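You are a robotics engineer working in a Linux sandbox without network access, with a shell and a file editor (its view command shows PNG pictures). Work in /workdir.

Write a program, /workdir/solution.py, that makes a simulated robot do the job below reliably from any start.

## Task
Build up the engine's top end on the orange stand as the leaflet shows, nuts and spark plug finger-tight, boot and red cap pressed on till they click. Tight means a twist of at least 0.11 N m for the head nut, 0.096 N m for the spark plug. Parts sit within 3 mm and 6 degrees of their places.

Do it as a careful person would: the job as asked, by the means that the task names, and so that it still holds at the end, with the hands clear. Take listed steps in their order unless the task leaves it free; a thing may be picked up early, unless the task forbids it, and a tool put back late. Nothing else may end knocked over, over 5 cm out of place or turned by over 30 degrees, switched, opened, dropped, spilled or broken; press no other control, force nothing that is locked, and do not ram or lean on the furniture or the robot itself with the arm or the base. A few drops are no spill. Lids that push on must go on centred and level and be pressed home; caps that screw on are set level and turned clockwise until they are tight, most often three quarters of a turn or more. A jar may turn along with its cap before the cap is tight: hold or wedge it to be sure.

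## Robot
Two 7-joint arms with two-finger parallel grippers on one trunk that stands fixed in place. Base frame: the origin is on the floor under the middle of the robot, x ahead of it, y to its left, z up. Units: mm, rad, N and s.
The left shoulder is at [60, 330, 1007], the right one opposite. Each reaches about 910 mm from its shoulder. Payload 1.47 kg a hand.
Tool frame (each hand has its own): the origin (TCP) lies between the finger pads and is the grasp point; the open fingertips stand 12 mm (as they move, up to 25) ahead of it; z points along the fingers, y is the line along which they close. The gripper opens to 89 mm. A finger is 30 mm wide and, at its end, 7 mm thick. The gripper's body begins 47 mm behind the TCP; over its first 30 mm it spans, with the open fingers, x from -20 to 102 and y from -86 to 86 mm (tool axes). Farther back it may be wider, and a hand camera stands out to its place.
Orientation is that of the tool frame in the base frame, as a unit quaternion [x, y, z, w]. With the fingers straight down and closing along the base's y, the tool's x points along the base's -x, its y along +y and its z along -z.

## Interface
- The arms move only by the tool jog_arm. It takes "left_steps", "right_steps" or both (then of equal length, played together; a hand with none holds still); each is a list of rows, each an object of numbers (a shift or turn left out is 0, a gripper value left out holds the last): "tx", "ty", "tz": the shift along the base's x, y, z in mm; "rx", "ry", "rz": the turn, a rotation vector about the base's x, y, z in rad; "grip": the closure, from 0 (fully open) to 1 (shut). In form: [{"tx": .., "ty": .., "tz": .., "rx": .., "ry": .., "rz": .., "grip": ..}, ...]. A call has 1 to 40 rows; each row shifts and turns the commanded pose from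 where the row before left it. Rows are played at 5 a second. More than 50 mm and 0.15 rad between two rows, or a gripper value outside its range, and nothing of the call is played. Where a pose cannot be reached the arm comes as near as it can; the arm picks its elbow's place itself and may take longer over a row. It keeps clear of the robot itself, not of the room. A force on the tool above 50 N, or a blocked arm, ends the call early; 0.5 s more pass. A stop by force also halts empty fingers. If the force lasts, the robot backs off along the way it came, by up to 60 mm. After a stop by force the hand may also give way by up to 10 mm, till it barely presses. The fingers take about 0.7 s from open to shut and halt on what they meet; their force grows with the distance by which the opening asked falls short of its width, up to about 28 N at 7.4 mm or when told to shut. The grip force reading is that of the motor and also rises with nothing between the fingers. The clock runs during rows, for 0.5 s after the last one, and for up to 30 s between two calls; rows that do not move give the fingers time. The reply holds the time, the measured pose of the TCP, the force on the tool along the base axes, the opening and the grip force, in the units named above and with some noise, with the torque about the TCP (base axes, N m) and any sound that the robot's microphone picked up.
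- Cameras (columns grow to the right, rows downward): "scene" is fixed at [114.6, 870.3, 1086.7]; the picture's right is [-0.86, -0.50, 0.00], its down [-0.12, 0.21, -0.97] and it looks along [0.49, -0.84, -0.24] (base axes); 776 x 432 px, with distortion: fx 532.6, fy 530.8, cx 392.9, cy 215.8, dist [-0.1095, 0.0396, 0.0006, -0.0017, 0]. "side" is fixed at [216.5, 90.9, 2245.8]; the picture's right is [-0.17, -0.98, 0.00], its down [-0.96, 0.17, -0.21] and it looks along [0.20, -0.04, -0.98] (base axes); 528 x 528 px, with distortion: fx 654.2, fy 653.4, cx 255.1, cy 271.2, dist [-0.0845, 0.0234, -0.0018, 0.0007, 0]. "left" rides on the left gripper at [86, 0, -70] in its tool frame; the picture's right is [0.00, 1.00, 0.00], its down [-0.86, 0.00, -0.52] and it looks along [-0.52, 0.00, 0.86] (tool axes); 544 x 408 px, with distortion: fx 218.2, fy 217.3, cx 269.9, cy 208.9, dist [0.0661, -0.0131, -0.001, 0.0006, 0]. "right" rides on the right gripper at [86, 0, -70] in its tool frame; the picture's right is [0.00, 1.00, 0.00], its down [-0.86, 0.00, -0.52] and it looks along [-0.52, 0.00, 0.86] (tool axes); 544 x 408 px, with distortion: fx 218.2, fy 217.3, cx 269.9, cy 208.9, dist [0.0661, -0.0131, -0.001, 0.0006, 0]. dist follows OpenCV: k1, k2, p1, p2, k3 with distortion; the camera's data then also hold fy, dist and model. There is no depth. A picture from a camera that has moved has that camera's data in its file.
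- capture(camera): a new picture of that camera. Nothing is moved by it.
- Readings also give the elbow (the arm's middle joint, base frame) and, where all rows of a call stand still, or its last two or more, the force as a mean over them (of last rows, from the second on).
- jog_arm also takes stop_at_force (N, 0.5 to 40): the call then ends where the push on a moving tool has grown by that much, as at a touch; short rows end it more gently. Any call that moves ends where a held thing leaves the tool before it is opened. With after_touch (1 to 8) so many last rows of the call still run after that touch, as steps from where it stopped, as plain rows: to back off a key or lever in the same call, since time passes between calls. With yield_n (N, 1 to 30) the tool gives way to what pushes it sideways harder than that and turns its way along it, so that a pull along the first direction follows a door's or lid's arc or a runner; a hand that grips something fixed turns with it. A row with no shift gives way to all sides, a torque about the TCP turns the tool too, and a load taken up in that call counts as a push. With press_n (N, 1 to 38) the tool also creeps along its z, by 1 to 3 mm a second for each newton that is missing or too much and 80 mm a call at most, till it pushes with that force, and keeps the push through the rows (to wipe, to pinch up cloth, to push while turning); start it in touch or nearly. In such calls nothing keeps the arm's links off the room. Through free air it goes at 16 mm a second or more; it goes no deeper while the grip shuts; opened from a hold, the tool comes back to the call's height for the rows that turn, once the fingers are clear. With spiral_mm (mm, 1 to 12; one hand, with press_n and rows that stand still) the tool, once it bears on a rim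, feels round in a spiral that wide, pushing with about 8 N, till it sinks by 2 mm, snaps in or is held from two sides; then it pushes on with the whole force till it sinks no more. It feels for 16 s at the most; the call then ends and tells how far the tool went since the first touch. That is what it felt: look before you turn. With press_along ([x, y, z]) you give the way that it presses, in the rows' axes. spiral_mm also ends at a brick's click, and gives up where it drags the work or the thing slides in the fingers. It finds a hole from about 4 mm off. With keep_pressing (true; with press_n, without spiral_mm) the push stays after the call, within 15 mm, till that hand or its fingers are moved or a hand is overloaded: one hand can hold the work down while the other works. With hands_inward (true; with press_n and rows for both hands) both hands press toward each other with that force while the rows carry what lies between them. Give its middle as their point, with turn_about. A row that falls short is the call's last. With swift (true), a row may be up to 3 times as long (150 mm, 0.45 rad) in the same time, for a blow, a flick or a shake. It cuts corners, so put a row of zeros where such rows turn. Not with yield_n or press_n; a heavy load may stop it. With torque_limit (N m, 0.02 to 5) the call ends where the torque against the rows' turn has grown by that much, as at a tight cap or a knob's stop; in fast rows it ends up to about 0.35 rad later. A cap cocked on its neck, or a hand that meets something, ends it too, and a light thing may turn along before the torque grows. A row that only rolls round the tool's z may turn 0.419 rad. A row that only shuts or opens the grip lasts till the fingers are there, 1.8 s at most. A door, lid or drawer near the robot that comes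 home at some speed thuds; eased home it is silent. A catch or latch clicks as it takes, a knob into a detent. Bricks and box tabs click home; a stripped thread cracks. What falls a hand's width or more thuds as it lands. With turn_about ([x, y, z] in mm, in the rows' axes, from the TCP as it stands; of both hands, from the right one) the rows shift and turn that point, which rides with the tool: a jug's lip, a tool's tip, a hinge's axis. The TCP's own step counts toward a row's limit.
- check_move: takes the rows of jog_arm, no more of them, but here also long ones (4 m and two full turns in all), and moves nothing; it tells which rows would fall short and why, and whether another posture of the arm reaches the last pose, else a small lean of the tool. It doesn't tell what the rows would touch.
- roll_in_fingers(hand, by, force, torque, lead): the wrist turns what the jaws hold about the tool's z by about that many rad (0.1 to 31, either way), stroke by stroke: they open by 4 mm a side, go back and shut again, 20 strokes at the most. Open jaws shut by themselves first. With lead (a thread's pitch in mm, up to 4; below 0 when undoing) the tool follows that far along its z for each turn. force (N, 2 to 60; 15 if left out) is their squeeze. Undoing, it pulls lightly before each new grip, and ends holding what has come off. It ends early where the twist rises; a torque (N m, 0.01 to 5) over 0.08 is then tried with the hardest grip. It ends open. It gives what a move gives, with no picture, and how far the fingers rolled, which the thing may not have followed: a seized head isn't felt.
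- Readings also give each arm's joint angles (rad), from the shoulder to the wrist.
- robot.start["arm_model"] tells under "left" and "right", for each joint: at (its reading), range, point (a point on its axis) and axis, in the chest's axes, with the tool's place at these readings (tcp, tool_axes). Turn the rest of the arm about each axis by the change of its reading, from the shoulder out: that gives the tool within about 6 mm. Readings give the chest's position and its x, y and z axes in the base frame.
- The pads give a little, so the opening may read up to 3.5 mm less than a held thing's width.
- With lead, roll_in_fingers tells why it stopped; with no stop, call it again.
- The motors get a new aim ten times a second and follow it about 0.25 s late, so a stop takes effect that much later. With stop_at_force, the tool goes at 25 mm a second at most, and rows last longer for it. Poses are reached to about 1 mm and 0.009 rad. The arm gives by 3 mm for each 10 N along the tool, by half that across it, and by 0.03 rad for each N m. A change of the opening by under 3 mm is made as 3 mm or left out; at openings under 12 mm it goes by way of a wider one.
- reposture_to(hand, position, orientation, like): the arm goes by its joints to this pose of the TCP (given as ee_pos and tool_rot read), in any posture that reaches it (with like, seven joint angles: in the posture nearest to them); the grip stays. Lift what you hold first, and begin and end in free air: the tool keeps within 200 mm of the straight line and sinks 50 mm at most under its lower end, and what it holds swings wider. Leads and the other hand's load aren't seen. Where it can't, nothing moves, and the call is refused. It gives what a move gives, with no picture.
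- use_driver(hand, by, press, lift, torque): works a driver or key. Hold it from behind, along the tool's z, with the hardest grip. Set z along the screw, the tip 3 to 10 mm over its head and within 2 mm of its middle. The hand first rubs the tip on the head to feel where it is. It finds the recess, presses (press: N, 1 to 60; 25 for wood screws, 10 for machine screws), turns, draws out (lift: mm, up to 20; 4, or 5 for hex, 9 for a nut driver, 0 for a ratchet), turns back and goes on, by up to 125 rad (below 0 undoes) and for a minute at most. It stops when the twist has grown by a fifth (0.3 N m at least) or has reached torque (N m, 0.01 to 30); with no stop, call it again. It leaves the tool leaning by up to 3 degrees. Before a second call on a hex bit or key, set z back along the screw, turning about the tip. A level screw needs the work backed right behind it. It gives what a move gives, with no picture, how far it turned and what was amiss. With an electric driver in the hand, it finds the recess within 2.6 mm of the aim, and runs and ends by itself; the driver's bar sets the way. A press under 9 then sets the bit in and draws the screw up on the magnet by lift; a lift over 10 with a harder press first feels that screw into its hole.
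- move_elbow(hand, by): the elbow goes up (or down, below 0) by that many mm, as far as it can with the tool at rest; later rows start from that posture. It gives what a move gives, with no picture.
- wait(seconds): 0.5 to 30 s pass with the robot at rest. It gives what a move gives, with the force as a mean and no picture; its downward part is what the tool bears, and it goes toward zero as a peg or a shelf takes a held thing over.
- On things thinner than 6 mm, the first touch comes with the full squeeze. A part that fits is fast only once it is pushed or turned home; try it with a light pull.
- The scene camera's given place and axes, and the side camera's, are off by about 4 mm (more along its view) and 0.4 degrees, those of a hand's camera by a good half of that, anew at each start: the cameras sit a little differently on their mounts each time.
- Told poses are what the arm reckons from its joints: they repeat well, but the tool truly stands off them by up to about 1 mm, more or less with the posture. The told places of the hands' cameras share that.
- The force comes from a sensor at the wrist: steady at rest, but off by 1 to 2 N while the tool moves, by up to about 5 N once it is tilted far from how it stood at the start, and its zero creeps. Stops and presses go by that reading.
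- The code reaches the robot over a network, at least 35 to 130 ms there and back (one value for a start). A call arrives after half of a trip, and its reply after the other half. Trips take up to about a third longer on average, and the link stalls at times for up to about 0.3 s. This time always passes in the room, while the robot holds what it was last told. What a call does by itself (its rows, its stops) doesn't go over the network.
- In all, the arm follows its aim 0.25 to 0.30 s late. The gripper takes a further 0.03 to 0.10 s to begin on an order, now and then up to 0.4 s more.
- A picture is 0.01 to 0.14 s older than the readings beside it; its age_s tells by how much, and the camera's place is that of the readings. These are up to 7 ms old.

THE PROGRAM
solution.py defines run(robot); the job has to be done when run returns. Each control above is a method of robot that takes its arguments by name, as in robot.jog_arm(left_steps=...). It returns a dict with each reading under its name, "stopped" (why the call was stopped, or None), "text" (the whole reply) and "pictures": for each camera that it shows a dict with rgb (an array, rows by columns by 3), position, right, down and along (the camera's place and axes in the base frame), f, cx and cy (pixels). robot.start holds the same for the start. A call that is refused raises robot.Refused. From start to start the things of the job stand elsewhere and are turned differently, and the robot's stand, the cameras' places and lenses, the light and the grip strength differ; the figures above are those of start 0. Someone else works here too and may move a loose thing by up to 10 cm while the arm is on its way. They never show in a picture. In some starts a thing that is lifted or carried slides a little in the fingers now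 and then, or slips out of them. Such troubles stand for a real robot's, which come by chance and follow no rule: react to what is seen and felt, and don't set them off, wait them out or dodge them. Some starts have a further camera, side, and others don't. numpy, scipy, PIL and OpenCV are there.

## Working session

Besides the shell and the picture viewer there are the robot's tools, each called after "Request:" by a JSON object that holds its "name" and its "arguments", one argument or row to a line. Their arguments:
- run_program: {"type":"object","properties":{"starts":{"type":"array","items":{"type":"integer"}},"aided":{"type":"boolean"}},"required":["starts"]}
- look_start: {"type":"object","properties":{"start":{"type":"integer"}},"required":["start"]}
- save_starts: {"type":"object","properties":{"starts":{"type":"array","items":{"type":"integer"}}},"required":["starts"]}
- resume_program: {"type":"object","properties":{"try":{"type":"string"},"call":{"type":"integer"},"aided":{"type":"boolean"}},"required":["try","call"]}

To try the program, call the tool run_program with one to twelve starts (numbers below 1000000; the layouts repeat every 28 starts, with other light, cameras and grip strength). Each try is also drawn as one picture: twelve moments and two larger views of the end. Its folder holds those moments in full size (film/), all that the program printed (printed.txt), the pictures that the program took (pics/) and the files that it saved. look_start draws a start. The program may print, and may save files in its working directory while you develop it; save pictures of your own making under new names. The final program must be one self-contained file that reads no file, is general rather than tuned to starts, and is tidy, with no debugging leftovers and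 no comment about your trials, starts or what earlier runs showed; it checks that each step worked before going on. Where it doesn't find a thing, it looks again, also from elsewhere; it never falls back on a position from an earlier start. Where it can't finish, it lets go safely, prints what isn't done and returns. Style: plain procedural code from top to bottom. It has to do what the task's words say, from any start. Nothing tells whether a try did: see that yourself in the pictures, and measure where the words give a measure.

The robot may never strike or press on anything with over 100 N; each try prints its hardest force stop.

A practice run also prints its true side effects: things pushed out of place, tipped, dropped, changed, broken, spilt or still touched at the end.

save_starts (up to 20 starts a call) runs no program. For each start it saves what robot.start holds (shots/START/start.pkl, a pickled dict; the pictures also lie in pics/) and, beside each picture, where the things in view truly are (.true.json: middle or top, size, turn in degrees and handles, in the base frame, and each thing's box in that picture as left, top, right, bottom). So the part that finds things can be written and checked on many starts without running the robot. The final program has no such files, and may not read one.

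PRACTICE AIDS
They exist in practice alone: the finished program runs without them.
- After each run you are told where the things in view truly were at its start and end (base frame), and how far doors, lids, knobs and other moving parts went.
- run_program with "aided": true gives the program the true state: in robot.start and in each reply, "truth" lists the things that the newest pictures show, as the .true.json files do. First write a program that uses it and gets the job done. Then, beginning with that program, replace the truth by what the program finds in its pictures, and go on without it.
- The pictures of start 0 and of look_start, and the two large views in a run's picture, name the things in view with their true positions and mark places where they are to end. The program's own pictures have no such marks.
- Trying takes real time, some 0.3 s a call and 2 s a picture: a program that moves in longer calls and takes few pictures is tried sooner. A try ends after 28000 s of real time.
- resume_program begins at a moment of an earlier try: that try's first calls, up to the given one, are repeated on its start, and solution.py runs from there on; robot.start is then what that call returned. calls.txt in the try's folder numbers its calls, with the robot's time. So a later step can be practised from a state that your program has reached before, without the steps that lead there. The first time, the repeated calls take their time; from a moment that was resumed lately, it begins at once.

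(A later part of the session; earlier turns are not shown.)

```bash
cd /workdir; cat src/g_motion.py src/h_look.py
```

```text
# ---------------------------------------------------------------- moving the arms

def call(job, control, **arguments):
    """Uses one of the robot's controls and keeps its readings."""
    reply = getattr(job["robot"], control)(**arguments)
    job["now"].update(reply)
    job["clicked"] |= "heard: snap" in reply["text"]
    return reply


def tool_pose(job, hand):
    return frame(job["now"][hand + "_ee_pos"], Rotation.from_quat(job["now"][hand + "_tool_rot"]).as_matrix())


def height_of(job, hand):
    return job["now"][hand + "_ee_pos"][2]


def opening_of(job, hand):
    return job["now"][hand + "_opening"]


def row(shift=(0, 0, 0), spin=(0, 0, 0)):
    return dict(zip(("tx", "ty", "tz", "rx", "ry", "rz"), map(float, np.r_[shift, spin])))


def closure(opening):
    return {"grip": float(np.clip(1 - opening / OPEN, 0, 1))}


def rows_along(poses, pace=1.0):
    """Even rows that lead through the poses; at pace 1 they are nearly as long as rows may be."""
    poses = np.array(poses)
    turns = Rotation.from_matrix(poses[:, :3, :3])
    effort = np.maximum(np.linalg.norm(np.diff(poses[:, :3, 3], axis=0), axis=1) / 45,
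                        (turns[1:] * turns[:-1].inv()).magnitude() / 0.14)
    done = np.r_[0, np.cumsum(effort / pace + 1e-6)]
    marks = np.linspace(0, done[-1], int(np.ceil(done[-1])) + 1)
    places = np.array([np.interp(marks, done, poses[:, axis, 3]) for axis in range(3)]).T
    turns = Slerp(done, turns)(marks)
    return [row(*change) for change in zip(np.diff(places, axis=0), (turns[1:] * turns[:-1].inv()).as_rotvec())]


def play(job, hand, rows, **options):
    """Plays rows and tells why they were stopped, if they were. A load that left the fingers ends the try."""
    for start in range(0, len(rows), 40):
        stopped = call(job, "jog_arm", **{hand + "_steps": rows[start:start + 40]}, **options)["stopped"]
        load = job["load"]
        if load and load["hand"] == hand and opening_of(job, hand) < load["asked"] + 2.5:
            job["load"] = None
            raise Missed(f"the {load['kind']} slipped out of the fingers")
        if stopped:
            return stopped
    return None


def move(job, hand, goal, pace=1.0, **options):
    return play(job, hand, rows_along([tool_pose(job, hand), goal], pace), **options)


def settle(job, hand, goal, within=0.5):
    """Goes straight to a near pose and corrects until it is there."""
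    for _ in range(4):
        now = tool_pose(job, hand)
        if np.linalg.norm((goal - now)[:3, 3] * [1, 1, 0.3]) < within and apart(goal[:3, :3], now[:3, :3]) < 0.8:
            return
        move(job, hand, goal, 0.5)
    if np.linalg.norm((goal - tool_pose(job, hand))[:3, 3]) > 3:
        raise Missed("the arm fell short of its pose")


def feel_down(job, hand, by, force, way=UP):
    """Lowers the tool gently and tells whether it touched something. An early touch must be felt twice."""
    end = tool_pose(job, hand)[:3, 3] @ way - by
    for _ in range(3):
        count = max(int(np.ceil(by / 4)), 1)
        if not play(job, hand, [row(-way * by / count)] * count, stop_at_force=force):
            return False
        before, by = by, tool_pose(job, hand)[:3, 3] @ way - end
        if by < 6 or before - by < 1.5:
            break
    return True


def moving_points(job, hand, opening):
    """Points on the hand, while its fingers go to an opening, and on its load."""
    narrow, wide = sorted(max(round(value), 4) for value in (opening, opening_of(job, hand)))
    points = list(hand_points(wide, narrow))
    if job["load"] and job["load"]["hand"] == hand:
        points.append(carry(job["load"]["pose"], surface(job["load"]["model"]["solids"], 8)))
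    return np.vstack(points).astype(np.float32)


def clear_over(job, hand, pose, opening, by):
    """The pose, raised as far as it takes to be so much over all things, and drawn in to be in reach."""
    space, shoulder = free_space(job, everything(job)), job["shoulders"][hand]
    pose = shifted(pose, UP * max(by - gaps(space, "wide", pose[None], moving_points(job, hand, opening))[0], 0))
    return shifted(pose, unit((shoulder - pose[:3, 3]) * LEVEL) * max(5 - spare_reach(shoulder, pose), 0))


def falls_short(job, hand, poses):
    text = job["robot"].check_move(**{hand + "_steps": rows_along(poses, 3.0)[:40]})["text"]
    return "would fall short" in text


def go(job, hand, goal, opening=None, onward=()):
    """Goes to a pose by a free way, with the fingers at an opening when it comes down.

    False if it can't, or if it couldn't go on from there to the onward poses.
    """
    start, shoulder, space = tool_pose(job, hand), job["shoulders"][hand], free_space(job, everything(job))
    points = moving_points(job, hand, opening or opening_of(job, hand))
    ways = [(route(space, shoulder, start, goal, points, pull), pull) for pull in (0, 70, 140)]
    for way, _ in sorted(ways, key=lambda option: option[0][:, 2, 3].max() + option[1] / 2):
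        if falls_short(job, hand, [start, *way, goal, *onward]):
            continue
        rows = rows_along([start, way[0]], 0.8) + [row()] + rows_along(way) + [row()] + rows_along([way[-1], goal], 0.6)
        if opening:
            rows[len(rows) // 3].update(closure(opening))
        if play(job, hand, rows):
            raise Missed("the arm was stopped on its way")
        return np.linalg.norm((goal - tool_pose(job, hand))[:3, 3]) < 8
    return False


def home(job, hand):
    """A pose in free air in front of a hand's shoulder."""
    shoulder = job["shoulders"][hand]
    return frame(shoulder + [330, np.sign(shoulder[1]) * 70, 20], DOWN)


def untangle(job, hand):
    """Brings an arm home by its joints, into the posture that it has at the start but with the wrist unrolled."""
    pose = tool_pose(job, hand)
    inward = unit((job["shoulders"][hand] - pose[:3, 3]) * LEVEL)
    move(job, hand, clear_over(job, hand, shifted(pose, 20 * UP), opening_of(job, hand), 70), 0.6)
    go(job, hand, frame(home(job, hand)[:3, 3] - 100 * inward, pose[:3, :3]))
    like = list(job["robot"].start[hand + "_joint angles"][:6]) + [0.0]
    call(job, "reposture_to", hand=hand, position=home(job, hand)[:3, 3].tolist(), like=like,
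         orientation=Rotation.from_matrix(DOWN).as_quat().tolist())


def travel(job, hand, goal, opening=None, onward=()):
    """Goes to a pose, after the other hand has gone out of the way."""
    other = HANDS[hand == HANDS[0]]
    if np.linalg.norm((home(job, other) - tool_pose(job, other))[:3, 3]) > 40:
        park(job, other)
    if not go(job, hand, goal, opening, onward):
        untangle(job, hand)
        if not go(job, hand, goal, opening, onward):
            job["banned"][hand].append(goal)
            raise Missed("a pose is out of the arm's reach")


def park(job, hand):
    if not go(job, hand, home(job, hand)) or job["now"][hand + "_joint angles"][5] < 0.3:
        untangle(job, hand)

# ---------------------------------------------------------------- looking

def snapshot(job, hand):
    """A hand camera's picture, with the fingers as they stand in it."""
    picture = call(job, "capture", camera=hand)["pictures"][hand]
    fingers = thing("fingers", tool_pose(job, hand), model(finger_solids(max(opening_of(job, hand), 4))))
    return {"hand": hand, "picture": picture, "own": [fingers]}


def view_of(job, shot):
    camera = job["cameras"][shot["hand"]]
    return make_view(shot["picture"], told_eye(shot["picture"]) @ camera["fix"], camera["cast"], shot["own"])


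def look(job, hand):
    return view_of(job, snapshot(job, hand))


def stand_over(job, hand, place):
    """Brings a hand's camera to look straight down from a place, or from as near to it as is free."""
    shoulder = job["shoulders"][hand]
    place = np.r_[max(place[0], shoulder[0] + 330), place[1:]]
    rotation = turn("z", bearing(place - shoulder) / 2) @ turn("y", -31) @ DOWN
    pose = frame(place - rotation @ (86, 0, -70), rotation)
    travel(job, hand, clear_over(job, hand, pose, OPEN, 30), OPEN)


def look_down(job, hand, place):
    stand_over(job, hand, place)
    return snapshot(job, hand)


def calibrate(job, hand, shots):
    """Learns how a hand's camera truly sits and what cast it has, from pictures with open fingers."""
    pictures = [shot["picture"] for shot in shots]
    told = np.linalg.inv(shots[0]["own"][0]["pose"]) @ told_eye(pictures[0])
    job["cameras"][hand] = {"fix": np.linalg.inv(told) @ true_mount(pictures, told, 88.8),
                            "cast": np.median([colour_cast(picture["rgb"]) for picture in pictures], axis=0)}


def find_stand(job):
    """Finds the engine on its stand, and with it the bench's height, from high up."""
    for hand, offset in (("left", (540, -240, 125)), ("right", (540, 240, 125)),
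                         ("left", (470, 0, 150)), ("right", (470, 0, 150))):
        shot = look_down(job, hand, job["shoulders"][hand] + offset)
        job["cameras"].setdefault(hand, {"fix": np.eye(4), "cast": colour_cast(shot["picture"]["rgb"])})
        view = view_of(job, shot)
        low = np.round(view["eye"][:2, 3]) - (280, 400)
        for bench in job["bench"] + np.array([0, -20, 20, -40, 40]):
            pose, score = find_engine(MODELS["engine"], [view], bench, low, low + (680, 800))
            if score > 0.5:
                return frame(pose[:3, 3], turn("z", bearing(pose[:3, 0]))), shot
    raise Failed("the engine's stand can't be found")


def sight_engine(job, views, anchor=(0, 0, STUD_TOP), shape=None):
    """Brings the engine's pose up to date, so that it is truest at the anchor. False if it isn't seen there."""
    engine, load = job["engine"], job["load"]
    others = neighbours(job["parts"], engine["pose"][:3, 3])
    if load:
        others.append(dict(load, pose=tool_pose(job, load["hand"]) @ load["pose"]))
    pose, score, _ = fit(shape or engine["model"], engine["pose"], views, [4, 4, 0.3, 0.1, 0.1, 3], others)
    glimpse = load and load["kind"] == "boot"  # the hand then hides all but the plug, which tells no distance
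    if score > 0.3 and (not glimpse or np.linalg.norm((pose - engine["pose"])[:2, 3]) > 3):
        rotation = turn("z", bearing(pose[:3, 0]))
        engine["pose"] = frame(np.r_[(carry(pose, anchor) - rotation @ anchor)[:2], job["bench"]], rotation)
    return score > 0.3


def find_engine_again(job):
    """Looks for the engine from above with a free hand, for it may have been moved."""
    engine = job["engine"]
    hands = [hand for hand in HANDS if not job["load"] or hand != job["load"]["hand"]]
    for hand, offset in itertools.product(hands, ((-70, 0, 370), (-30, 60, 350))):
        views = [view_of(job, look_down(job, hand, engine["pose"][:3, 3] + offset))]
        pose, score = find_engine(engine["model"], views, job["bench"], job["low"], job["high"])
        if score > 0.4:
            if np.linalg.norm((pose - engine["pose"])[:2, 3]) > 3 or apart(pose[:3, :3], engine["pose"][:3, :3]) > 3:
                engine["pose"] = standing(pose[:3, 3], job["bench"], bearing(pose[:3, 0]))
            return
    raise Failed("the engine's stand can't be found")


def in_frame(view, pose):
    """A view with all its poses given in the frame of a pose."""
    back = np.linalg.inv(pose)
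    return dict(view, eye=back @ view["eye"], own=[dict(part, pose=back @ part["pose"]) for part in view["own"]])


def sweep(job, offset=(0, 0, 0)):
    """Pictures of the whole work place, by each hand of its side."""
    shots = []
    for hand, side in (("left", 1), ("right", -1)):
        spots = [(15, 0, 300), (20, 170, 265), (20, 370, 265), (-190, 370, 265), (-190, 170, 265), (-170, 0, 300)]
        for spot in spots if hand == "left" else spots[1:-1]:
            with contextlib.suppress(Missed):
                shots.append(look_down(job, hand, job["centre"] + np.multiply(spot, (1, side, 1)) + offset))
    return shots


def lacking(job, kind):
    """How many parts of a kind are still to be fitted but haven't been found."""
    return sum(task["kind"] == kind for task in job["to do"]) - sum(item["kind"] == kind for item in job["parts"])


def find_parts(job, views):
    """Finds anew all the parts that are still to be fitted. What near looks have shown at a place counts more."""
    def beside(item, others, within):
        return [other for other in others
                if other["kind"] == item["kind"] and np.linalg.norm(middle_of(other) - middle_of(item)) < within]

    def doubts(item):
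        return len(beside(item, job["mistakes"], 10))

    confirmed, job["parts"] = [item for item in job["parts"] if item.get("confirmed")], []
    for kind in WANTED:
        wanted = lacking(job, kind)
        found = detect(job, kind, views, job["parts"] + [job["engine"]], wanted + 3) if wanted else []
        for item in sorted((item for item in found if doubts(item) < 2), key=doubts)[:wanted]:
            same = [other for other in beside(item, confirmed, 5) if abs(other["pose"][:3, 2] @ item["pose"][:3, 2]) > 0.95]
            job["parts"].append(same[0] if same and kind in LYING_RADIUS else
                                dict(item, views=views_of(views, middle_of(item), 3)))


def search(job, views=()):
    """Looks over the work place, from other places each time, until every part that is needed is found."""
    views = list(views)
    for _ in job["offsets"]:
        if views and not any(lacking(job, kind) for kind in WANTED):
            return
        job["offsets"] = np.roll(job["offsets"], -1, axis=0)
        views += [view_of(job, shot) for shot in sweep(job, job["offsets"][-1])]
        find_parts(job, views)


def feel_board(job):
    """How much higher a board is than it was seen, by touch."""
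    poses = [(hand, frame(place + UP * (fingertip(20) + 12), turn("z", bearing(place - shoulder)) @ DOWN))
             for place in free_places(job, everything(job), 30, 30) for hand, shoulder in job["shoulders"].items()]
    if not poses:
        return 0.0
    hand, pose = min(poses, key=lambda option: awkwardness(job, option[0], option[1][None], 30)[0] + option[1][1, 3] / 1000)
    travel(job, hand, pose, 20)
    touched = feel_down(job, hand, 19, 4)
    error = height_of(job, hand) - fingertip(opening_of(job, hand)) - job["bench"] - BOARD
    move(job, hand, shifted(pose, 20 * UP), 0.5)
    return error if touched and abs(error) < 5 else 0.0


def survey(job):
    """Finds the engine, the boards, the parts and what else is on the bench."""
    pose, overview = find_stand(job)
    job.update(engine=thing("engine", pose), centre=pose[:3, 3], bench=pose[2, 3],
               low=np.round(pose[:2, 3]) - (400, 620), high=np.round(pose[:2, 3]) + (360, 620))
    shots = sweep(job)
    for hand in HANDS:
        calibrate(job, hand, [shot for shot in shots if shot["hand"] == hand])
    views = [view_of(job, shot) for shot in shots + [overview]]
    pose = fit(MODELS["engine"], pose, views, [4, 4, 4, 0.05, 0.05, 3])[0]
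    job.update(engine=thing("engine", frame(pose[:3, 3], turn("z", bearing(pose[:3, 0])))), bench=pose[2, 3])
    job["boards"] = find_boards(views, job["engine"], job["low"], job["high"])
    job["floor"] = free_space(job, job["boards"])["bare"]
    find_parts(job, views)
    job["clutter"] = find_clutter(job, views, job["parts"] + [job["engine"]])
    error = feel_board(job)
    for item in everything(job):
        item["pose"] = shifted(item["pose"], UP * error)
    job.update(bench=job["bench"] + error, floor=job["floor"] + error)
    views = [in_frame(view, frame(-UP * error)) for view in views]
    find_parts(job, views)
    search(job, views)


def end_for_end(shape, pose):
    return pose @ frame(2 * shape["middle"], DOWN)


def other_poses(job, item):
    """How else a part could lie where it was seen, with how far off each guess may be and how likely it is."""
    kind, pose, place = item["kind"], item["pose"], middle_of(item)
    free, flat = [3, 3, 3, 10, 10, 10], [3, 3, 0.05, 0.1, 0.1, 10]
    options = [(pose, free, 0.0)]
    if kind == "barrel":
        options += [(pose @ frame(rotation=turn("z", angle)), free, -0.01) for angle in (90, 180, 270)]
    if kind in SYMMETRY:
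        return options + [(settled(job, kind, pose), flat, 0.05)]
    floors = {ground(job, place + 10 * heading(way)) for way in range(0, 360, 45)}
    if kind == "cap" and len(floors) > 1:
        options += [(guess, free, 0.0) for guess in leaning(kind, place, job["bench"])]
    if abs(pose[2, 2]) > 0.8 or kind not in LYING_RADIUS:
        return options + [(standing(place, z + 8 * (kind == "washer" and pose[2, 3] > z + 4)), flat, 0.1) for z in floors]
    options.append((end_for_end(item["model"], pose), free, 0.0))
    return options + [(lying(kind, place, z, bearing(pose[:3, 2]) + turned), flat, 0.04)
                      for z in floors for turned in (0, 180)]


def sunken(job, shape, pose):
    """Whether the middle of a part at this pose would be inside the board or the bench."""
    middle = carry(pose, shape["middle"])
    return middle[2] < min(ground(job, middle + 2 * heading(way)) for way in range(0, 360, 90)) + 0.3


def look_again(job, hand, item):
    """Brings a part's pose up to date with a near picture. Ends the try if the part isn't there any more."""
    view, shape = look(job, hand), item["model"]
    known = [other for other in job["parts"] + [job["engine"]] if other is not item]
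    near, level = neighbours(known, middle_of(item)), [4, 4, 0.05, 0.1, 0.1, 8]
    score = fit(shape, item["pose"], [view], level, near)[1]
    if score < 0.5:
        fresh = detect(job, item["kind"], [view], known, 1)
        if fresh and fresh[0]["score"] > score + 0.12:
            moved = np.linalg.norm(middle_of(fresh[0]) - middle_of(item)) > 6
            item.update(fresh[0], views=[] if moved else item["views"])
            near = neighbours(known, middle_of(item))
        elif score < LEAST_SCORE * (0.6 if item.get("confirmed") else 1):
            job["parts"] = [other for other in job["parts"] if other is not item]
            job["mistakes"].append(item)
            raise Missed(f"the {item['kind']} isn't where it was seen")
    item["views"] = item["views"][:2] + item["views"][2:][-1:] + [view]
    fits = [(fit(shape, guess, item["views"], spread, near, (4, 3, 2, 2)), bonus)
            for guess, spread, bonus in other_poses(job, item)]
    pose = max(fits, key=lambda result: result[0][1] + result[1] - sunken(job, shape, result[0][0]))[0][0]
    item["pose"], item["score"], _ = fit(shape, pose, [view], level, near, (4, 3, 2, 2))
    item["confirmed"] = True


def sight_load(job, view):
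    """Corrects how the load sits in the fingers.

    One view tells little of a small thing's distance, so that is taken to have slid the way its weight pulls.
    """
    load = job["load"]
    shape, tool = load["model"], tool_pose(job, load["hand"])
    level = frame(tool[:3, 3], turn("z", bearing(tool[:3, 1]) - 90))
    view, guess = in_frame(view, level), np.linalg.inv(level) @ tool @ load["pose"]
    if is_round(load["kind"]):
        firm, slid, spans = [0.3, 0.2, 0.3, 0.3, 1, 0.3], [0.3, 0.2, 3, 0.3, 8, 0.3], (4, 3, 2, 2)
    else:
        firm, slid, spans = [2, 2, 2, 3, 3, 2], [3, 2, 3, 3, 8, 2], (8, 6, 4, 3, 2, 2)
    if load["kind"] == "washer":
        slid[4] = 1.5
    options = [(fit(shape, guess, [view], firm, spans=spans), 0.12)]
    options += [(fit(shape, shifted(guess, -UP * by), [view], slid, spans=(8, 6, 4, 3, 2, 2)), 0.0) for by in (0, 4)]
    if load["kind"] in ("nut", "plug", "boot"):
        options.append((fit(shape, end_for_end(shape, guess), [view], slid, spans=spans), -0.15))
    (pose, score, _), bonus = max(options, key=lambda option: option[0][1] + option[1])
    if score + max(bonus, 0) > 0.35:
        load["pose"] = np.linalg.inv(tool) @ level @ pose


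def dowel_shows(view, seat):
    """Whether a seated dowel's bright rim shows in front of its stud."""
    top = carry(seat, UP * 16)
    way = bearing(view["eye"][:3, 3] - top)
    arc = np.array([heading(way + angle) for angle in range(-40, 41, 10)])
    tops = top + np.outer(np.arange(-1, 1.1, 0.5), heading(way))[:, None]
    outer, inner = (sample(view["shades"]["light"], pixels(view, tops + radius * arc)).mean(1) for radius in (5.1, 2.0))
    return (outer - inner).max() > 0.12


def seen_at(job, kind, seat, views):
    """The part that the views show at or near a seat, or None. All this is in the engine's frame."""
    if kind == "dowel":
        return thing(kind, seat) if dowel_shows(views[-1], seat) else None
    engine = dict(job["engine"], pose=np.eye(4))
    fits = [fit(MODELS[kind], shifted(seat, UP * higher), views, [1, 1, 3, 3, 3, 2], [engine], (4, 3, 2, 2))
            for higher in (0, 8)]
    pose, score, in_sight = max(fits, key=lambda result: result[1])
    return thing(kind, pose, score=score) if score > LEAST_SCORE and in_sight > 0.1 else None
```

```bash
cd /workdir; cat src/i_steps.py; cat dev/hooks.py; cat build.py; cat tmp/lg; cat tmp/ed.py
```

```text
# ---------------------------------------------------------------- handling the parts

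def approach(job, plan, goal):
    """Brings the hand over a part, looking at it from nearer each time. Returns the plan as it then stands."""
    item, height = plan["item"], 60
    for _ in range(6):
        hand, pose, opening = plan["hand"], plan["pose"], plan["opening"]
        if height > 30:
            travel(job, hand, clear_over(job, hand, shifted(pose, UP * height), opening, 15), opening, [pose])
        else:
            above = shifted(pose, UP * height)
            move(job, hand, frame(np.r_[above[:2, 3], tool_pose(job, hand)[2, 3]], above[:3, :3]), 0.7)
            if feel_down(job, hand, tool_pose(job, hand)[2, 3] - above[2, 3], 5):
                move(job, hand, shifted(tool_pose(job, hand), UP * 20))
        look_again(job, hand, item)
        plan = best_plan(job, item, goal, [hand], pose) or best_plan(job, item, goal)
        if plan is None:
            raise Missed(f"the {item['kind']} can't be taken as it lies")
        near = (plan["hand"] == hand and apart(plan["pose"][:3, :3], pose[:3, :3]) < 18
                and np.linalg.norm((plan["pose"] - pose)[:2, 3]) < 16)
        if near and height < 60:
            return plan
        height = 24 if near else 60
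    raise Missed(f"the {item['kind']} can't be made out")


def pick(job, plan, goal):
    """Takes a part and lifts it."""
    plan = approach(job, plan, goal)
    hand, item, pose, width = plan["hand"], plan["item"], plan["pose"], plan["width"]
    way = unit(UP - pose[2, 1] * pose[:3, 1])
    if abs(opening_of(job, hand) - plan["opening"]) > 2:
        play(job, hand, [closure(plan["opening"])])
    settle(job, hand, shifted(pose, 22 * way), 0.5 if width > 80 else 0.9)
    touched = feel_down(job, hand, (tool_pose(job, hand) - pose)[:3, 3] @ way + 4 * plan["touching"], 4, way)
    if touched and height_of(job, hand) - pose[2, 3] > 3 + fingertip(opening_of(job, hand)) - fingertip(width):
        move(job, hand, shifted(pose, 40 * way), 0.4)
        raise Missed(f"the fingers met something beside the {item['kind']}")
    hold = frame((np.linalg.inv(tool_pose(job, hand)) @ pose)[:3, 3] * [1, 0, 1]) @ np.linalg.inv(pose) @ levelled(item)
    asked = width - 5 if plan["touching"] else width - 7 if width > 80 else 0
    play(job, hand, [row(-2.5 * way), row()] * bool(touched and plan["touching"]) + [closure(asked)])
    if not max(asked + 2.5, width - (11 if item["kind"] in CLICKING else 7)) < opening_of(job, hand) < width + 3:
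        play(job, hand, [closure(plan["opening"])] + [row(10 * way)] * 4)
        raise Missed(f"the fingers didn't get hold of the {item['kind']}")
    job["parts"] = [other for other in job["parts"] if other is not item]
    job["load"] = dict(thing(item["kind"], hold), hand=hand, width=width, asked=asked, rested=item["pose"])
    play(job, hand, [row(8 * way)] * 2 + [row(15 * UP)] * 2)


def release_pose(job, goal):
    """The tool's best pose for bringing its load to one of the goal's targets."""
    load = job["load"]
    pose = best_release(job, free_space(job, everything(job)), load["hand"], np.linalg.inv(load["pose"])[None],
                        np.array([load["width"]]), np.zeros(1), goal, slack=2)[2]
    if pose is None:
        raise Missed(f"the {load['kind']} can't be put down as it is held")
    return pose


def let_go(job, rise):
    """Opens the fingers a little and lifts them off the load. Returns where that was let go."""
    load, job["load"] = job["load"], None
    hand = load["hand"]
    pose = tool_pose(job, hand) @ load["pose"]
    count = int(rise // 12) + 1
    play(job, hand, [closure(load["width"] + 7), row(), row(4 * UP)] + [row(rise / count * UP)] * count)
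    return pose


def lay_down(job, goal=None):
    """Lays the load on a free place of a board."""
    load = job["load"]
    pose = release_pose(job, goal or goal_aside(job, dict(load, pose=load["rested"])))
    travel(job, load["hand"], shifted(pose, 25 * UP), onward=[pose])
    feel_down(job, load["hand"], 26, 3)
    target = pose @ load["pose"]
    let_go(job, 35)
    job["parts"].append(dict(thing(load["kind"], target), views=[]))


def set_aside(job, item, onward=None):
    """Moves a part to where it is out of the way and easy to take."""
    plan, goal = plan_aside(job, item, onward)
    if plan is None:
        return False
    pick(job, plan, goal)
    lay_down(job, goal)
    return True


def line_up(job, task):
    """Brings the load just over its place, by sight. Returns the tool's pose at the seat and where to let go."""
    load, over = job["load"], UP * (task["entry"] + 8)
    hand, pose = load["hand"], release_pose(job, goal_of(job, task))
    for attempt in range(3):
        travel(job, hand, shifted(pose, over), onward=[pose])
        view = look(job, hand)
        sight_load(job, view)
        if (pose @ load["pose"])[2, 2] < 0 and task["kind"] != "dowel":
            raise Missed(f"the {task['kind']} is upside down")
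        if not sight_engine(job, [view], task["seat"][:3, 3] + UP * task["entry"]) and attempt == 0:
            find_engine_again(job)
            pose = release_pose(job, goal_of(job, task))
            continue
        poses = alike(task["kind"], job["engine"]["pose"] @ task["seat"], 1) @ np.linalg.inv(load["pose"])
        before, pose = pose, poses[apart(poses[:, :3, :3], pose[:3, :3]).argmin()]
        if np.linalg.norm((pose - before)[:3, 3]) < 5 and apart(pose[:3, :3], before[:3, :3]) < 4:
            break
    settle(job, hand, shifted(pose, over - 2 * UP))
    space = free_space(job, everything(job))
    room = headroom(space, pose[None], min(load["width"] + 6, OPEN), load["width"], slack=2)[0][0]
    return pose, float(np.clip(-room, 0, task["drop"]))


def feel_round(job, hand, press):
    """Feels for the hole under the load and pushes it in. Returns the reply."""
    return call(job, "jog_arm", **{hand + "_steps": [row()] * 3}, press_n=press, spiral_mm=3, press_along=[0, 0, -1])


def lower(job, task, seat_z, drop):
    """Lowers the load toward its seat, feeling round where it bears on a rim. Tells whether it got there."""
    hand, kind = job["load"]["hand"], task["kind"]
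    loose = kind in ("dowel", "washer") or drop > 9
    level = seat_z + (drop if loose else min(drop, 3.5))
    for _ in range(8):
        before = height_of(job, hand)
        feel_down(job, hand, before - (level if loose else seat_z - 3), 2 if kind == "washer" else 4)
        if height_of(job, hand) < level + 2:
            return True
        if before - height_of(job, hand) < 1.5:
            before = height_of(job, hand)
            in_hole = task["press"] and feel_round(job, hand, task["press"])["stopped"]
            sunk = before - height_of(job, hand)
            if height_of(job, hand) < level + (4 if in_hole and sunk < 1 else 2):
                return True
            if sunk < 1:
                return False
    return False


def push_on(job, task, seat_z):
    """Pushes the held cap or boot onto its place. Tells whether it is on, clicked home or not."""
    hand = job["load"]["hand"]
    job["clicked"] = False
    feel_down(job, hand, height_of(job, hand) - seat_z - 1, 4)
    for press in (task["press"], 35):
        if not job["clicked"]:
            feel_round(job, hand, press)
    return job["clicked"] or height_of(job, hand) < seat_z + 5


def press_home(job, task):
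    """Presses the cap or the boot with the shut fingers till it clicks."""
    hand = job["turner"]
    top = carry(job["engine"]["pose"] @ task["seat"], UP * 2 * MODELS[task["kind"]]["middle"][2])
    pose = frame(top + UP * (fingertip(4) + 15), turn("z", bearing(top - job["shoulders"][hand])) @ DOWN)
    travel(job, hand, pose, 4)
    feel_down(job, hand, 17, 4)
    play(job, hand, [row()] * 8, press_n=35)
    move(job, hand, shifted(pose, 10 * UP), 0.4)
    if not job["clicked"]:
        print(f"the {task['kind']} was pressed, but no click was heard")


def put(job, task):
    """Brings the load into its place on the engine and lets go of it."""
    hand = job["load"]["hand"]
    for _ in range(3):
        pose, drop = line_up(job, task)
        if push_on(job, task, pose[2, 3]) if task["kind"] in CLICKING else lower(job, task, pose[2, 3], drop):
            let_go(job, min(pose[2, 3] + task["entry"] + 35 - height_of(job, hand), 70))
            return hand
        now = tool_pose(job, hand)
        move(job, hand, shifted(now, UP * (pose[2, 3] + task["entry"] + 8 - now[2, 3])), 0.3)
    raise Missed(f"the {task['kind']} doesn't go into its place")


def check_seat(job, hand, task, seat):
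    """Looks whether a part sits at a seat (a pose in the engine's frame); else it is a loose part again."""
    kind, engine, views, found = task["kind"], job["engine"], [], None
    shape = with_part(engine["model"], kind, seat)
    for roll in (None, -60, 60):
        if roll is not None:
            place = (engine["pose"] @ seat)[:3, 3]
            over = frame(place, turn("z", bearing(place - job["shoulders"][hand]) + roll) @ DOWN)
            over[2, 3] = job["bench"] + max(STUD_TOP, seat[2, 3] + 2 * MODELS[kind]["middle"][2]) + 35
            travel(job, hand, clear_over(job, hand, over, opening_of(job, hand), 15))
        view = look(job, hand)
        sight_engine(job, [view], seat[:3, 3], shape)
        views.append(in_frame(view, engine["pose"]))
        found = seen_at(job, kind, seat, views)
        if found and np.linalg.norm((found["pose"] - seat)[:3, 3]) < 2.5 and found["pose"][2, 2] > 0.994:
            return
        if found and kind == "washer" and np.linalg.norm((found["pose"] - seat)[:2, 3]) < 3:
            return  # it is round its stud, and the nut takes it down
    if found:
        job["parts"].append(dict(found, pose=engine["pose"] @ found["pose"], views=[]))
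    raise Missed(f"the {kind} isn't seen in its place")


def stroke(job, hand, opening):
    """Takes a new grip and turns clockwise. Returns the angle (rad) and the twist (N m); None if nothing is there."""
    back = 2.65 - (1 if hand == "left" else -1) * job["now"][hand + "_joint angles"][6]
    count = int(abs(back) // 0.415) + 1
    play(job, hand, [closure(opening)] + [row(spin=UP * back / count)] * count + [row(), closure(0)])
    if opening_of(job, hand) < 9:
        return None
    start, twists = job["now"][hand + "_joint angles"][6], [0.0]
    if play(job, hand, [row(spin=UP * -0.415)] * 13, torque_limit=0.12):
        for count in (3, 1, 1, 1, 1):
            play(job, hand, [row(spin=UP * -0.05)] * count)
            twists.append(job["now"][hand + "_moment"][2])
            if twists[-1] > 0.18:
                break
    return abs(job["now"][hand + "_joint angles"][6] - start), max(twists)


def screw_down(job, task):
    """Turns a nut or the plug clockwise with the fingers, stroke by stroke, until it is tight."""
    kind, hand, engine = task["kind"], job["turner"], job["engine"]
    opening, tips = 23 if kind == "nut" else 27, job["bench"] + HEAD_FOOT + HEAD + 4.2
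    top = task["seat"] @ frame(UP * (2 * MODELS[kind]["middle"][2] + 6 + fingertip(opening)))
    rotation = turn("z", bearing((engine["pose"] @ top)[:3, 3] - job["shoulders"][hand]) + 40) @ DOWN
    for _ in range(3):
        hover = frame((engine["pose"] @ top)[:3, 3], rotation)
        travel(job, hand, hover, opening)
        if not sight_engine(job, [look(job, hand)], task["seat"][:3, 3], with_part(engine["model"], kind, task["seat"])):
            find_engine_again(job)
        elif np.linalg.norm((engine["pose"] @ top - hover)[:3, 3]) < 6:
            break
    hover = frame((engine["pose"] @ top)[:3, 3], rotation)
    settle(job, hand, hover)
    feel_down(job, hand, height_of(job, hand) - fingertip(opening) - tips, 4)
    turned, twisted = 0.0, 0.0
    while turned < 65 and twisted < 0.14 and height_of(job, hand) < tips + fingertip(opening) + 5:
        result = stroke(job, hand, opening)
        if result is None:
            break
        turned, twisted = turned + max(result[0], 2), result[1]
    count = int((hover[2, 3] - tips - 20) // 10) + 1
    play(job, hand, [closure(opening), row()] + [row(10 * UP)] * count)
    if twisted < 0.14:
        check_seat(job, hand, task, task["seat"])
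        job["parts"].append(dict(thing(kind, engine["pose"] @ task["seat"]), views=[]))
        raise Missed(f"the {kind} doesn't take the thread")
    if turned < 25:
        check_seat(job, hand, task, task["tight"])


def choose(job, task):
    """The plan for the easiest of the parts that a step could use, or None."""
    goal, plans = goal_of(job, task), []
    for item in sorted((item for item in job["parts"] if item["kind"] == task["kind"]), key=lambda item: -item["score"]):
        plans += [plan for plan in [best_plan(job, item, goal)] if plan]
        if plans and plans[-1]["cost"] < 3:
            break
    return min(plans, key=lambda plan: plan["cost"], default=None)


def make_room(job, task):
    """Does something about parts that can't be fitted as they lie. False if there is nothing to be done.

    It lays one of them aside, or else looks at one from near, or else lays a neighbour aside.
    """
    stuck = [item for item in job["parts"] if item["kind"] == task["kind"]]
    if any(set_aside(job, item, goal_of(job, task)) for item in stuck):
        return True
    for item in stuck:
        if not item.get("reviewed"):
            item["reviewed"] = True
            hand = min(HANDS, key=lambda hand: np.linalg.norm(job["shoulders"][hand] - middle_of(item)))
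            stand_over(job, hand, middle_of(item) + (-25, 0, 150))
            look_again(job, hand, item)
            return True
    return any(set_aside(job, other) for item in stuck for other in neighbours(job["parts"], middle_of(item), 75)
               if other["kind"] not in (item["kind"], "washer"))


def do_step(job, task):
    """Fits one part, trying again where a try goes wrong."""
    for attempt in range(15):
        try:
            if job["load"]:
                lay_down(job)
            if attempt in (6, 11) or not any(item["kind"] == task["kind"] for item in job["parts"]):
                search(job)
            if not any(item["kind"] == task["kind"] for item in job["parts"]):
                raise Failed(f"no {task['kind']} can be found")
            plan = choose(job, task)
            if plan is None:
                if not make_room(job, task):
                    search(job)
                continue
            pick(job, plan, goal_of(job, task))
            hand = put(job, task)
            if task["kind"] in CLICKING and not job["clicked"]:
                hand = job["turner"]
                press_home(job, task)
            if task["kind"] in ("nut", "plug"):
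                screw_down(job, task)
            else:
                check_seat(job, hand, task, task["seat"])
            job["engine"]["model"] = with_part(job["engine"]["model"], task["kind"], task["tight"])
            return
        except Missed as reason:
            print(f"{reason}; trying again")
    raise Failed(f"the {task['kind']} couldn't be fitted")


def slide_stand(job, shift):
    """Draws the stand nearer by the engine's piston."""
    engine, options = job["engine"], []
    for hand, angle, (lean, z) in itertools.product(HANDS, range(0, 360, 90), ((0, 118), (10, 120), (20, 130))):
        pose = engine["pose"] @ frame(UP * z, turn("z", angle) @ turn("y", -lean) @ DOWN)
        options.append((awkwardness(job, hand, pose[None], 198 - z)[0] + lean / 15, hand, pose, 198 - z))
    _, hand, pose, over = min(options, key=lambda option: option[0])
    travel(job, hand, shifted(pose, UP * over), 62)
    before = engine["pose"]
    if not sight_engine(job, [look(job, hand)], (0, 0, 117)):
        find_engine_again(job)
        return
    pose = engine["pose"] @ np.linalg.inv(before) @ pose
    settle(job, hand, shifted(pose, UP * over))
    feel_down(job, hand, over, 6)
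    play(job, hand, [closure(0)])
    start = tool_pose(job, hand)
    if start[2, 3] < pose[2, 3] + 6 and 42 < opening_of(job, hand) < 52:
        move(job, hand, shifted(start, shift + 4 * unit(shift)), 0.2)
        engine["pose"] = shifted(engine["pose"], (tool_pose(job, hand) - start)[:3, 3] * LEVEL)
        move(job, hand, shifted(tool_pose(job, hand), -3 * unit(shift)))
    play(job, hand, [closure(62), row()] + [row(UP * over / 6)] * 6)
    sight_engine(job, [look(job, hand)])


def bring_in_reach(job):
    """Makes sure that one hand can stand straight over every stud, as it must to turn the nuts."""
    for _ in range(6):
        job["turner"], shift = best_slide(job)
        if np.linalg.norm(shift) < 8:
            return
        way = swept_plate(job["engine"], shift)
        in_way = [item for item in job["parts"] if highest_within(free_space(job, [item]), way) > job["bench"] + 1]
        try:
            if not in_way:
                slide_stand(job, shift)
            elif not set_aside(job, in_way[0]):
                return
        except Missed as reason:
            print(f"{reason}; trying again")


def finish(job):
    """Lays down what is still held and takes both hands clear."""
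    try:
        if job["load"]:
            lay_down(job)
        for hand in HANDS:
            park(job, hand)
    except (Missed, job["robot"].Refused) as reason:
        print(f"the hands can't be taken clear: {reason}")


def run(robot):
    chest = np.array(robot.start["chest position"], float)
    job = {"robot": robot, "now": dict(robot.start), "load": None, "clicked": False, "cameras": {}, "to do": list(STEPS),
           "shoulders": {"left": chest + (60, 330, 0), "right": chest + (60, -330, 0)},
           "banned": {hand: [] for hand in HANDS}, "mistakes": [],
           "offsets": np.array([(60, 60, 40), (-50, -70, 60), (0, 110, 90)]),
           "bench": chest[2] - 267, "low": np.array([0.0, -700.0]), "high": np.array([1000.0, 700.0]),
           "engine": None, "boards": [], "clutter": [], "parts": []}
    try:
        survey(job)
        bring_in_reach(job)
        while job["to do"]:
            do_step(job, job["to do"][0])
            print(f"fitted: {job['to do'].pop(0)['kind']}")
    except (Failed, Missed, robot.Refused) as reason:
        print(f"stopped: {reason}")
        print("not done: " + ", ".join(task["kind"] for task in job["to do"]))
    finish(job)

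# ======== DEV ========
import pickle as _pk, time as _time, traceback as _tb
np.set_printoptions(precision=1, suppress=True, linewidth=220)
_LOG = open('log.txt', 'a', buffering=1); _S = {'n': 0, 'depth': 0, 'looks': 0, 'truth': {}, 'T0': _time.time()}
_NAMES = {'barrel': 'cylinder barrel', 'head': 'cylinder head', 'nut': 'head nut', 'washer': 'copper washer', 'dowel': 'hollow dowel', 'plug': 'spark plug', 'boot': 'plug boot', 'cap': 'filler cap', 'engine': 'crankcase'}
def _log(*a): print(' ' * _S['depth'], *a, file=_LOG)
_print = print
def print(*a, **k):
    if not k: _print('##', *a, file=_LOG)
    if k or not a[0].startswith('fitted'): _print(*a, **k)
def _slim(x):
    if isinstance(x, dict): return {k: _slim(v) for k, v in x.items() if k not in ('robot', 'pictures', 'views', 'arm_model', 'shades')} if 'solids' not in x else x
    if isinstance(x, list): return [_slim(v) for v in x]
    return x
def _true(kind, place):
    c = [t for t in _S['truth'].get('now', []) if t['name'] == _NAMES.get(kind, kind)]
    if not c: return ''
    t = min(c, key=lambda t: np.linalg.norm(t['centre'] - place)); return 'T%s y%d t%d' % (np.array(t['centre']), t['yaw'], t['tilt'])
def _pose(p): return '%s az%.1f tilt%.1f' % (p[:3, 3], bearing(p[:3, 2] if abs(p[2, 2]) < .8 else p[:3, 0]), np.degrees(np.arccos(np.clip(p[2, 2], -1, 1))))
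_call = call
def call(job, control, **a):
    r = _call(job, control, **a); _S['job'] = job
    if 'truth' in r: _S['truth']['now'] = r['truth']
    h = a.get('hand') or a.get('camera') or ('left' if 'left_steps' in a else 'right'); n = job['now']
    if control != 'capture':
        x = ' | '.join(l for l in r['text'].split('\n') if not l.startswith(('left_', 'right_', 'time', 'chest', 'left joints', 'right joints', 'truth'))).split('; the commanded')[0]
        p = tool_pose(job, h)
        _log('.%.0f %s %s%d' % (n['time'], h[0], control[0], len(a.get(h + '_steps', ''))), p[:3, 3], 'ln%.0f tw%.0f' % (np.degrees(np.arccos(np.clip(-p[2, 2], -1, 1))), twist(job['shoulders'][h], p)), 'F', n[h + '_ft_force'], 'Mz', n[h + '_moment'][2], 'op', n[h + '_opening'], 'J', np.array(n[h + '_joint angles'][4:]), x.replace('the force on the tool changed by as much as was asked', 'FORCE')[:200])
    return r
_snapshot = snapshot
def snapshot(job, hand):
    s = _snapshot(job, hand); _S['looks'] += 1
    st = _tb.extract_stack(); why = [f.name for f in st if f.name in ('sweep', 'find_stand', 'look_again', 'line_up', 'check_seat', 'slide_stand', 'screw_down')]
    pic = dict(s['picture'], rgb=cv2.imencode('.png', s['picture']['rgb'])[1])
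    _pk.dump(dict(shot=dict(s, picture=pic), job=_slim(job), why=why, truth=_S['truth'].get('now'), item=_slim(_S.get('item'))), open('look%03d.pkl' % _S['looks'], 'wb'))
    _log('look', _S['looks'], why[-1:])
    return s
def _wrap(name, before=None, after=None):
    f = globals()[name]
    def g(*a, **k):
        if before: before(*a, **k)
        _S['depth'] += 1
        try: r = f(*a, **k)
        finally: _S['depth'] -= 1
        if after: after(r, *a, **k)
        return r
    globals()[name] = g
_fit = fit
def fit(*a, **k):
    r = _fit(*a, **k); _S.setdefault('fits', []).append(r); del _S['fits'][:-4]; return r
def _parts(job):
    for it in job['parts']: _log('  ', it['kind'], '%.2f' % it['score'], middle_of(it), _pose(it['pose']).split('] ')[1])
_wrap('survey', None, lambda r, job: (_log('SURVEY', _pose(job['engine']['pose']), job['now']['time']), _parts(job), _pk.dump(_slim(job), open('world.pkl', 'wb'))))
_wrap('search', lambda job, v=(): _log('search', {k: lacking(job, k) for k in WANTED if lacking(job, k)}))
_wrap('do_step', lambda job, t: (_log('STEP', len(STEPS) - len(job['to do']), t['kind'], 't', job['now']['time'], 'real %.0f' % (_time.time() - _S['T0'])), _pk.dump(_slim(job), open('step%02d.pkl' % (len(STEPS) - len(job['to do'])), 'wb'))))
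_wrap('look_again', lambda job, h, it: (_S.update(item=it), _S.update(was=middle_of(it))), lambda r, job, h, it: _log('again', it['kind'], '%.2f' % it['score'], middle_of(it), _pose(it['pose']).split('] ')[1], 'd', middle_of(it) - _S['was'], _true(it['kind'], middle_of(it))))
_wrap('best_plan', None, lambda r, job, it, *a: _log('plan', it['kind'], r and '%s c%.1f %s op%.0f w%.0f' % (r['hand'], r['cost'], r['pose'][:3, 3], r['opening'], r['width'])))
_wrap('sight_load', lambda job, v: _S.update(was=job['load']['pose']), lambda r, job, v: _log('load', '/'.join('%.2f' % f[1] for f in _S['fits'][-3:]), 'd', carry(job['load']['pose'], job['load']['model']['middle']) - carry(_S['was'], job['load']['model']['middle']), 'a%.1f' % apart(job['load']['pose'][:3, :3], _S['was'][:3, :3]), carry(tool_pose(job, job['load']['hand']) @ job['load']['pose'], job['load']['model']['middle']), _true(job['load']['kind'], tool_pose(job, job['load']['hand'])[:3, 3])))
_wrap('sight_engine', None, lambda r, job, *a: _log('engine %.2f %.2f' % _S['fits'][-1][1:], _pose(job['engine']['pose']), 'raw', _pose(_S['fits'][-1][0])))
_wrap('seen_at', None, lambda r, job, k, seat, v: _log('seen', k, ['%.2f/%.2f' % f[1:] for f in _S['fits'][-2:]], r and '%s %s' % ((r['pose'] - seat)[:3, 3], _pose(r['pose']).split('] ')[1]), _true(k, (job['engine']['pose'] @ seat)[:3, 3])))
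_wrap('lower', lambda job, t, z, d: _log('lower to %.1f drop %.1f' % (z, d)), lambda r, *a: _log('lowered', r))
_wrap('push_on', lambda job, t, z: _log('lower to %.1f' % z), lambda r, *a: _log('lowered', r))
_wrap('falls_short', None, lambda r, job, h, p: r and _log('SHORT', job['robot'].check_move(**{h + '_steps': rows_along(p, 3.0)[:40]})['text'][:230], _pose(p[-1])))
_wrap('feel_board', None, lambda r, job: _log('board error %.1f' % r, job['bench']))
_wrap('stroke', None, lambda r, *a: _log('stroke', r and np.array(r) * [1, 100]))
for _n in ('untangle', 'make_room', 'set_aside', 'slide_stand', 'screw_down', 'lay_down', 'press_home'): _wrap(_n, lambda *a, _n=_n: _log(_n.upper()))
import sys,glob
s=''.join(open(f).read() for f in sorted(glob.glob('/workdir/src/[a-z]_*.py')))
if len(sys.argv)>1: s+=open('/workdir/dev/hooks.py').read()+''.join(open('/workdir/dev/%s.py'%m).read() for m in sys.argv[1:] if m!='log')
compile(s,'solution.py','exec');open('/workdir/solution.py','w').write(s);print(len(s.split('\n')),'lines')
#!/bin/bash
# lg RUN [from-pattern] [to-pattern]: compact log
sed -n "/${2:-SURVEY}/,/${3:-ZZZZ}/p" /workdir/runs/$1/log.txt | awk '/^ *lower to/{L=1} /^ *lowered/{L=0} /^ *look [0-9]/{k=$2;next} /^    [a-z ]+ [01]\.[0-9][0-9] \[/{next} /^ *\.[0-9]/{if(!L && $0!~/stopped|heard/)next} /^ *plan/{if($0!~/None/)next} /^ *engine/{if($2>0.55)next} /^ *(again|load|seen)/{$1="#"k" "$1} {print}' | sed -E 's/ J \[[^]]*\]//; s/ +/ /g; s/stopped in row ([0-9]+) \((left|right) hand\)/@\1/; s/the (left|right) tool went since the first touch:/went/; s/it sank and bears again, or is held from two sides/SANK/; s/\[ /[/g; s/ \]/]/g' | cut -c1-${W:-170}
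import glob
def rep(a,b,n=1):
    F=[f for f in sorted(glob.glob('/workdir/src/*.py'))+['/workdir/dev/hooks.py'] if a in open(f).read()]
    assert len(F)==1 and open(F[0]).read().count(a)==n,(F,a[:70],[open(f).read().count(a) for f in F])
    s=open(F[0]).read();open(F[0],'w').write(s.replace(a,b))
def fn(name,new):
    "replace a whole top-level function"
    import re
    for f in sorted(glob.glob('/workdir/src/*.py')):
        s=open(f).read();m=re.search(r'^def %s\(.*?(?=\n\n\n\S|\n\n# ---|\n*\Z)'%name,s,re.S|re.M)
        if m:
            open(f,'w').write(s[:m.start()]+new.strip('\n')+s[m.end():] if new.strip() else s[:m.start()]+s[m.end():].lstrip('\n'));return
    raise KeyError(name)
```

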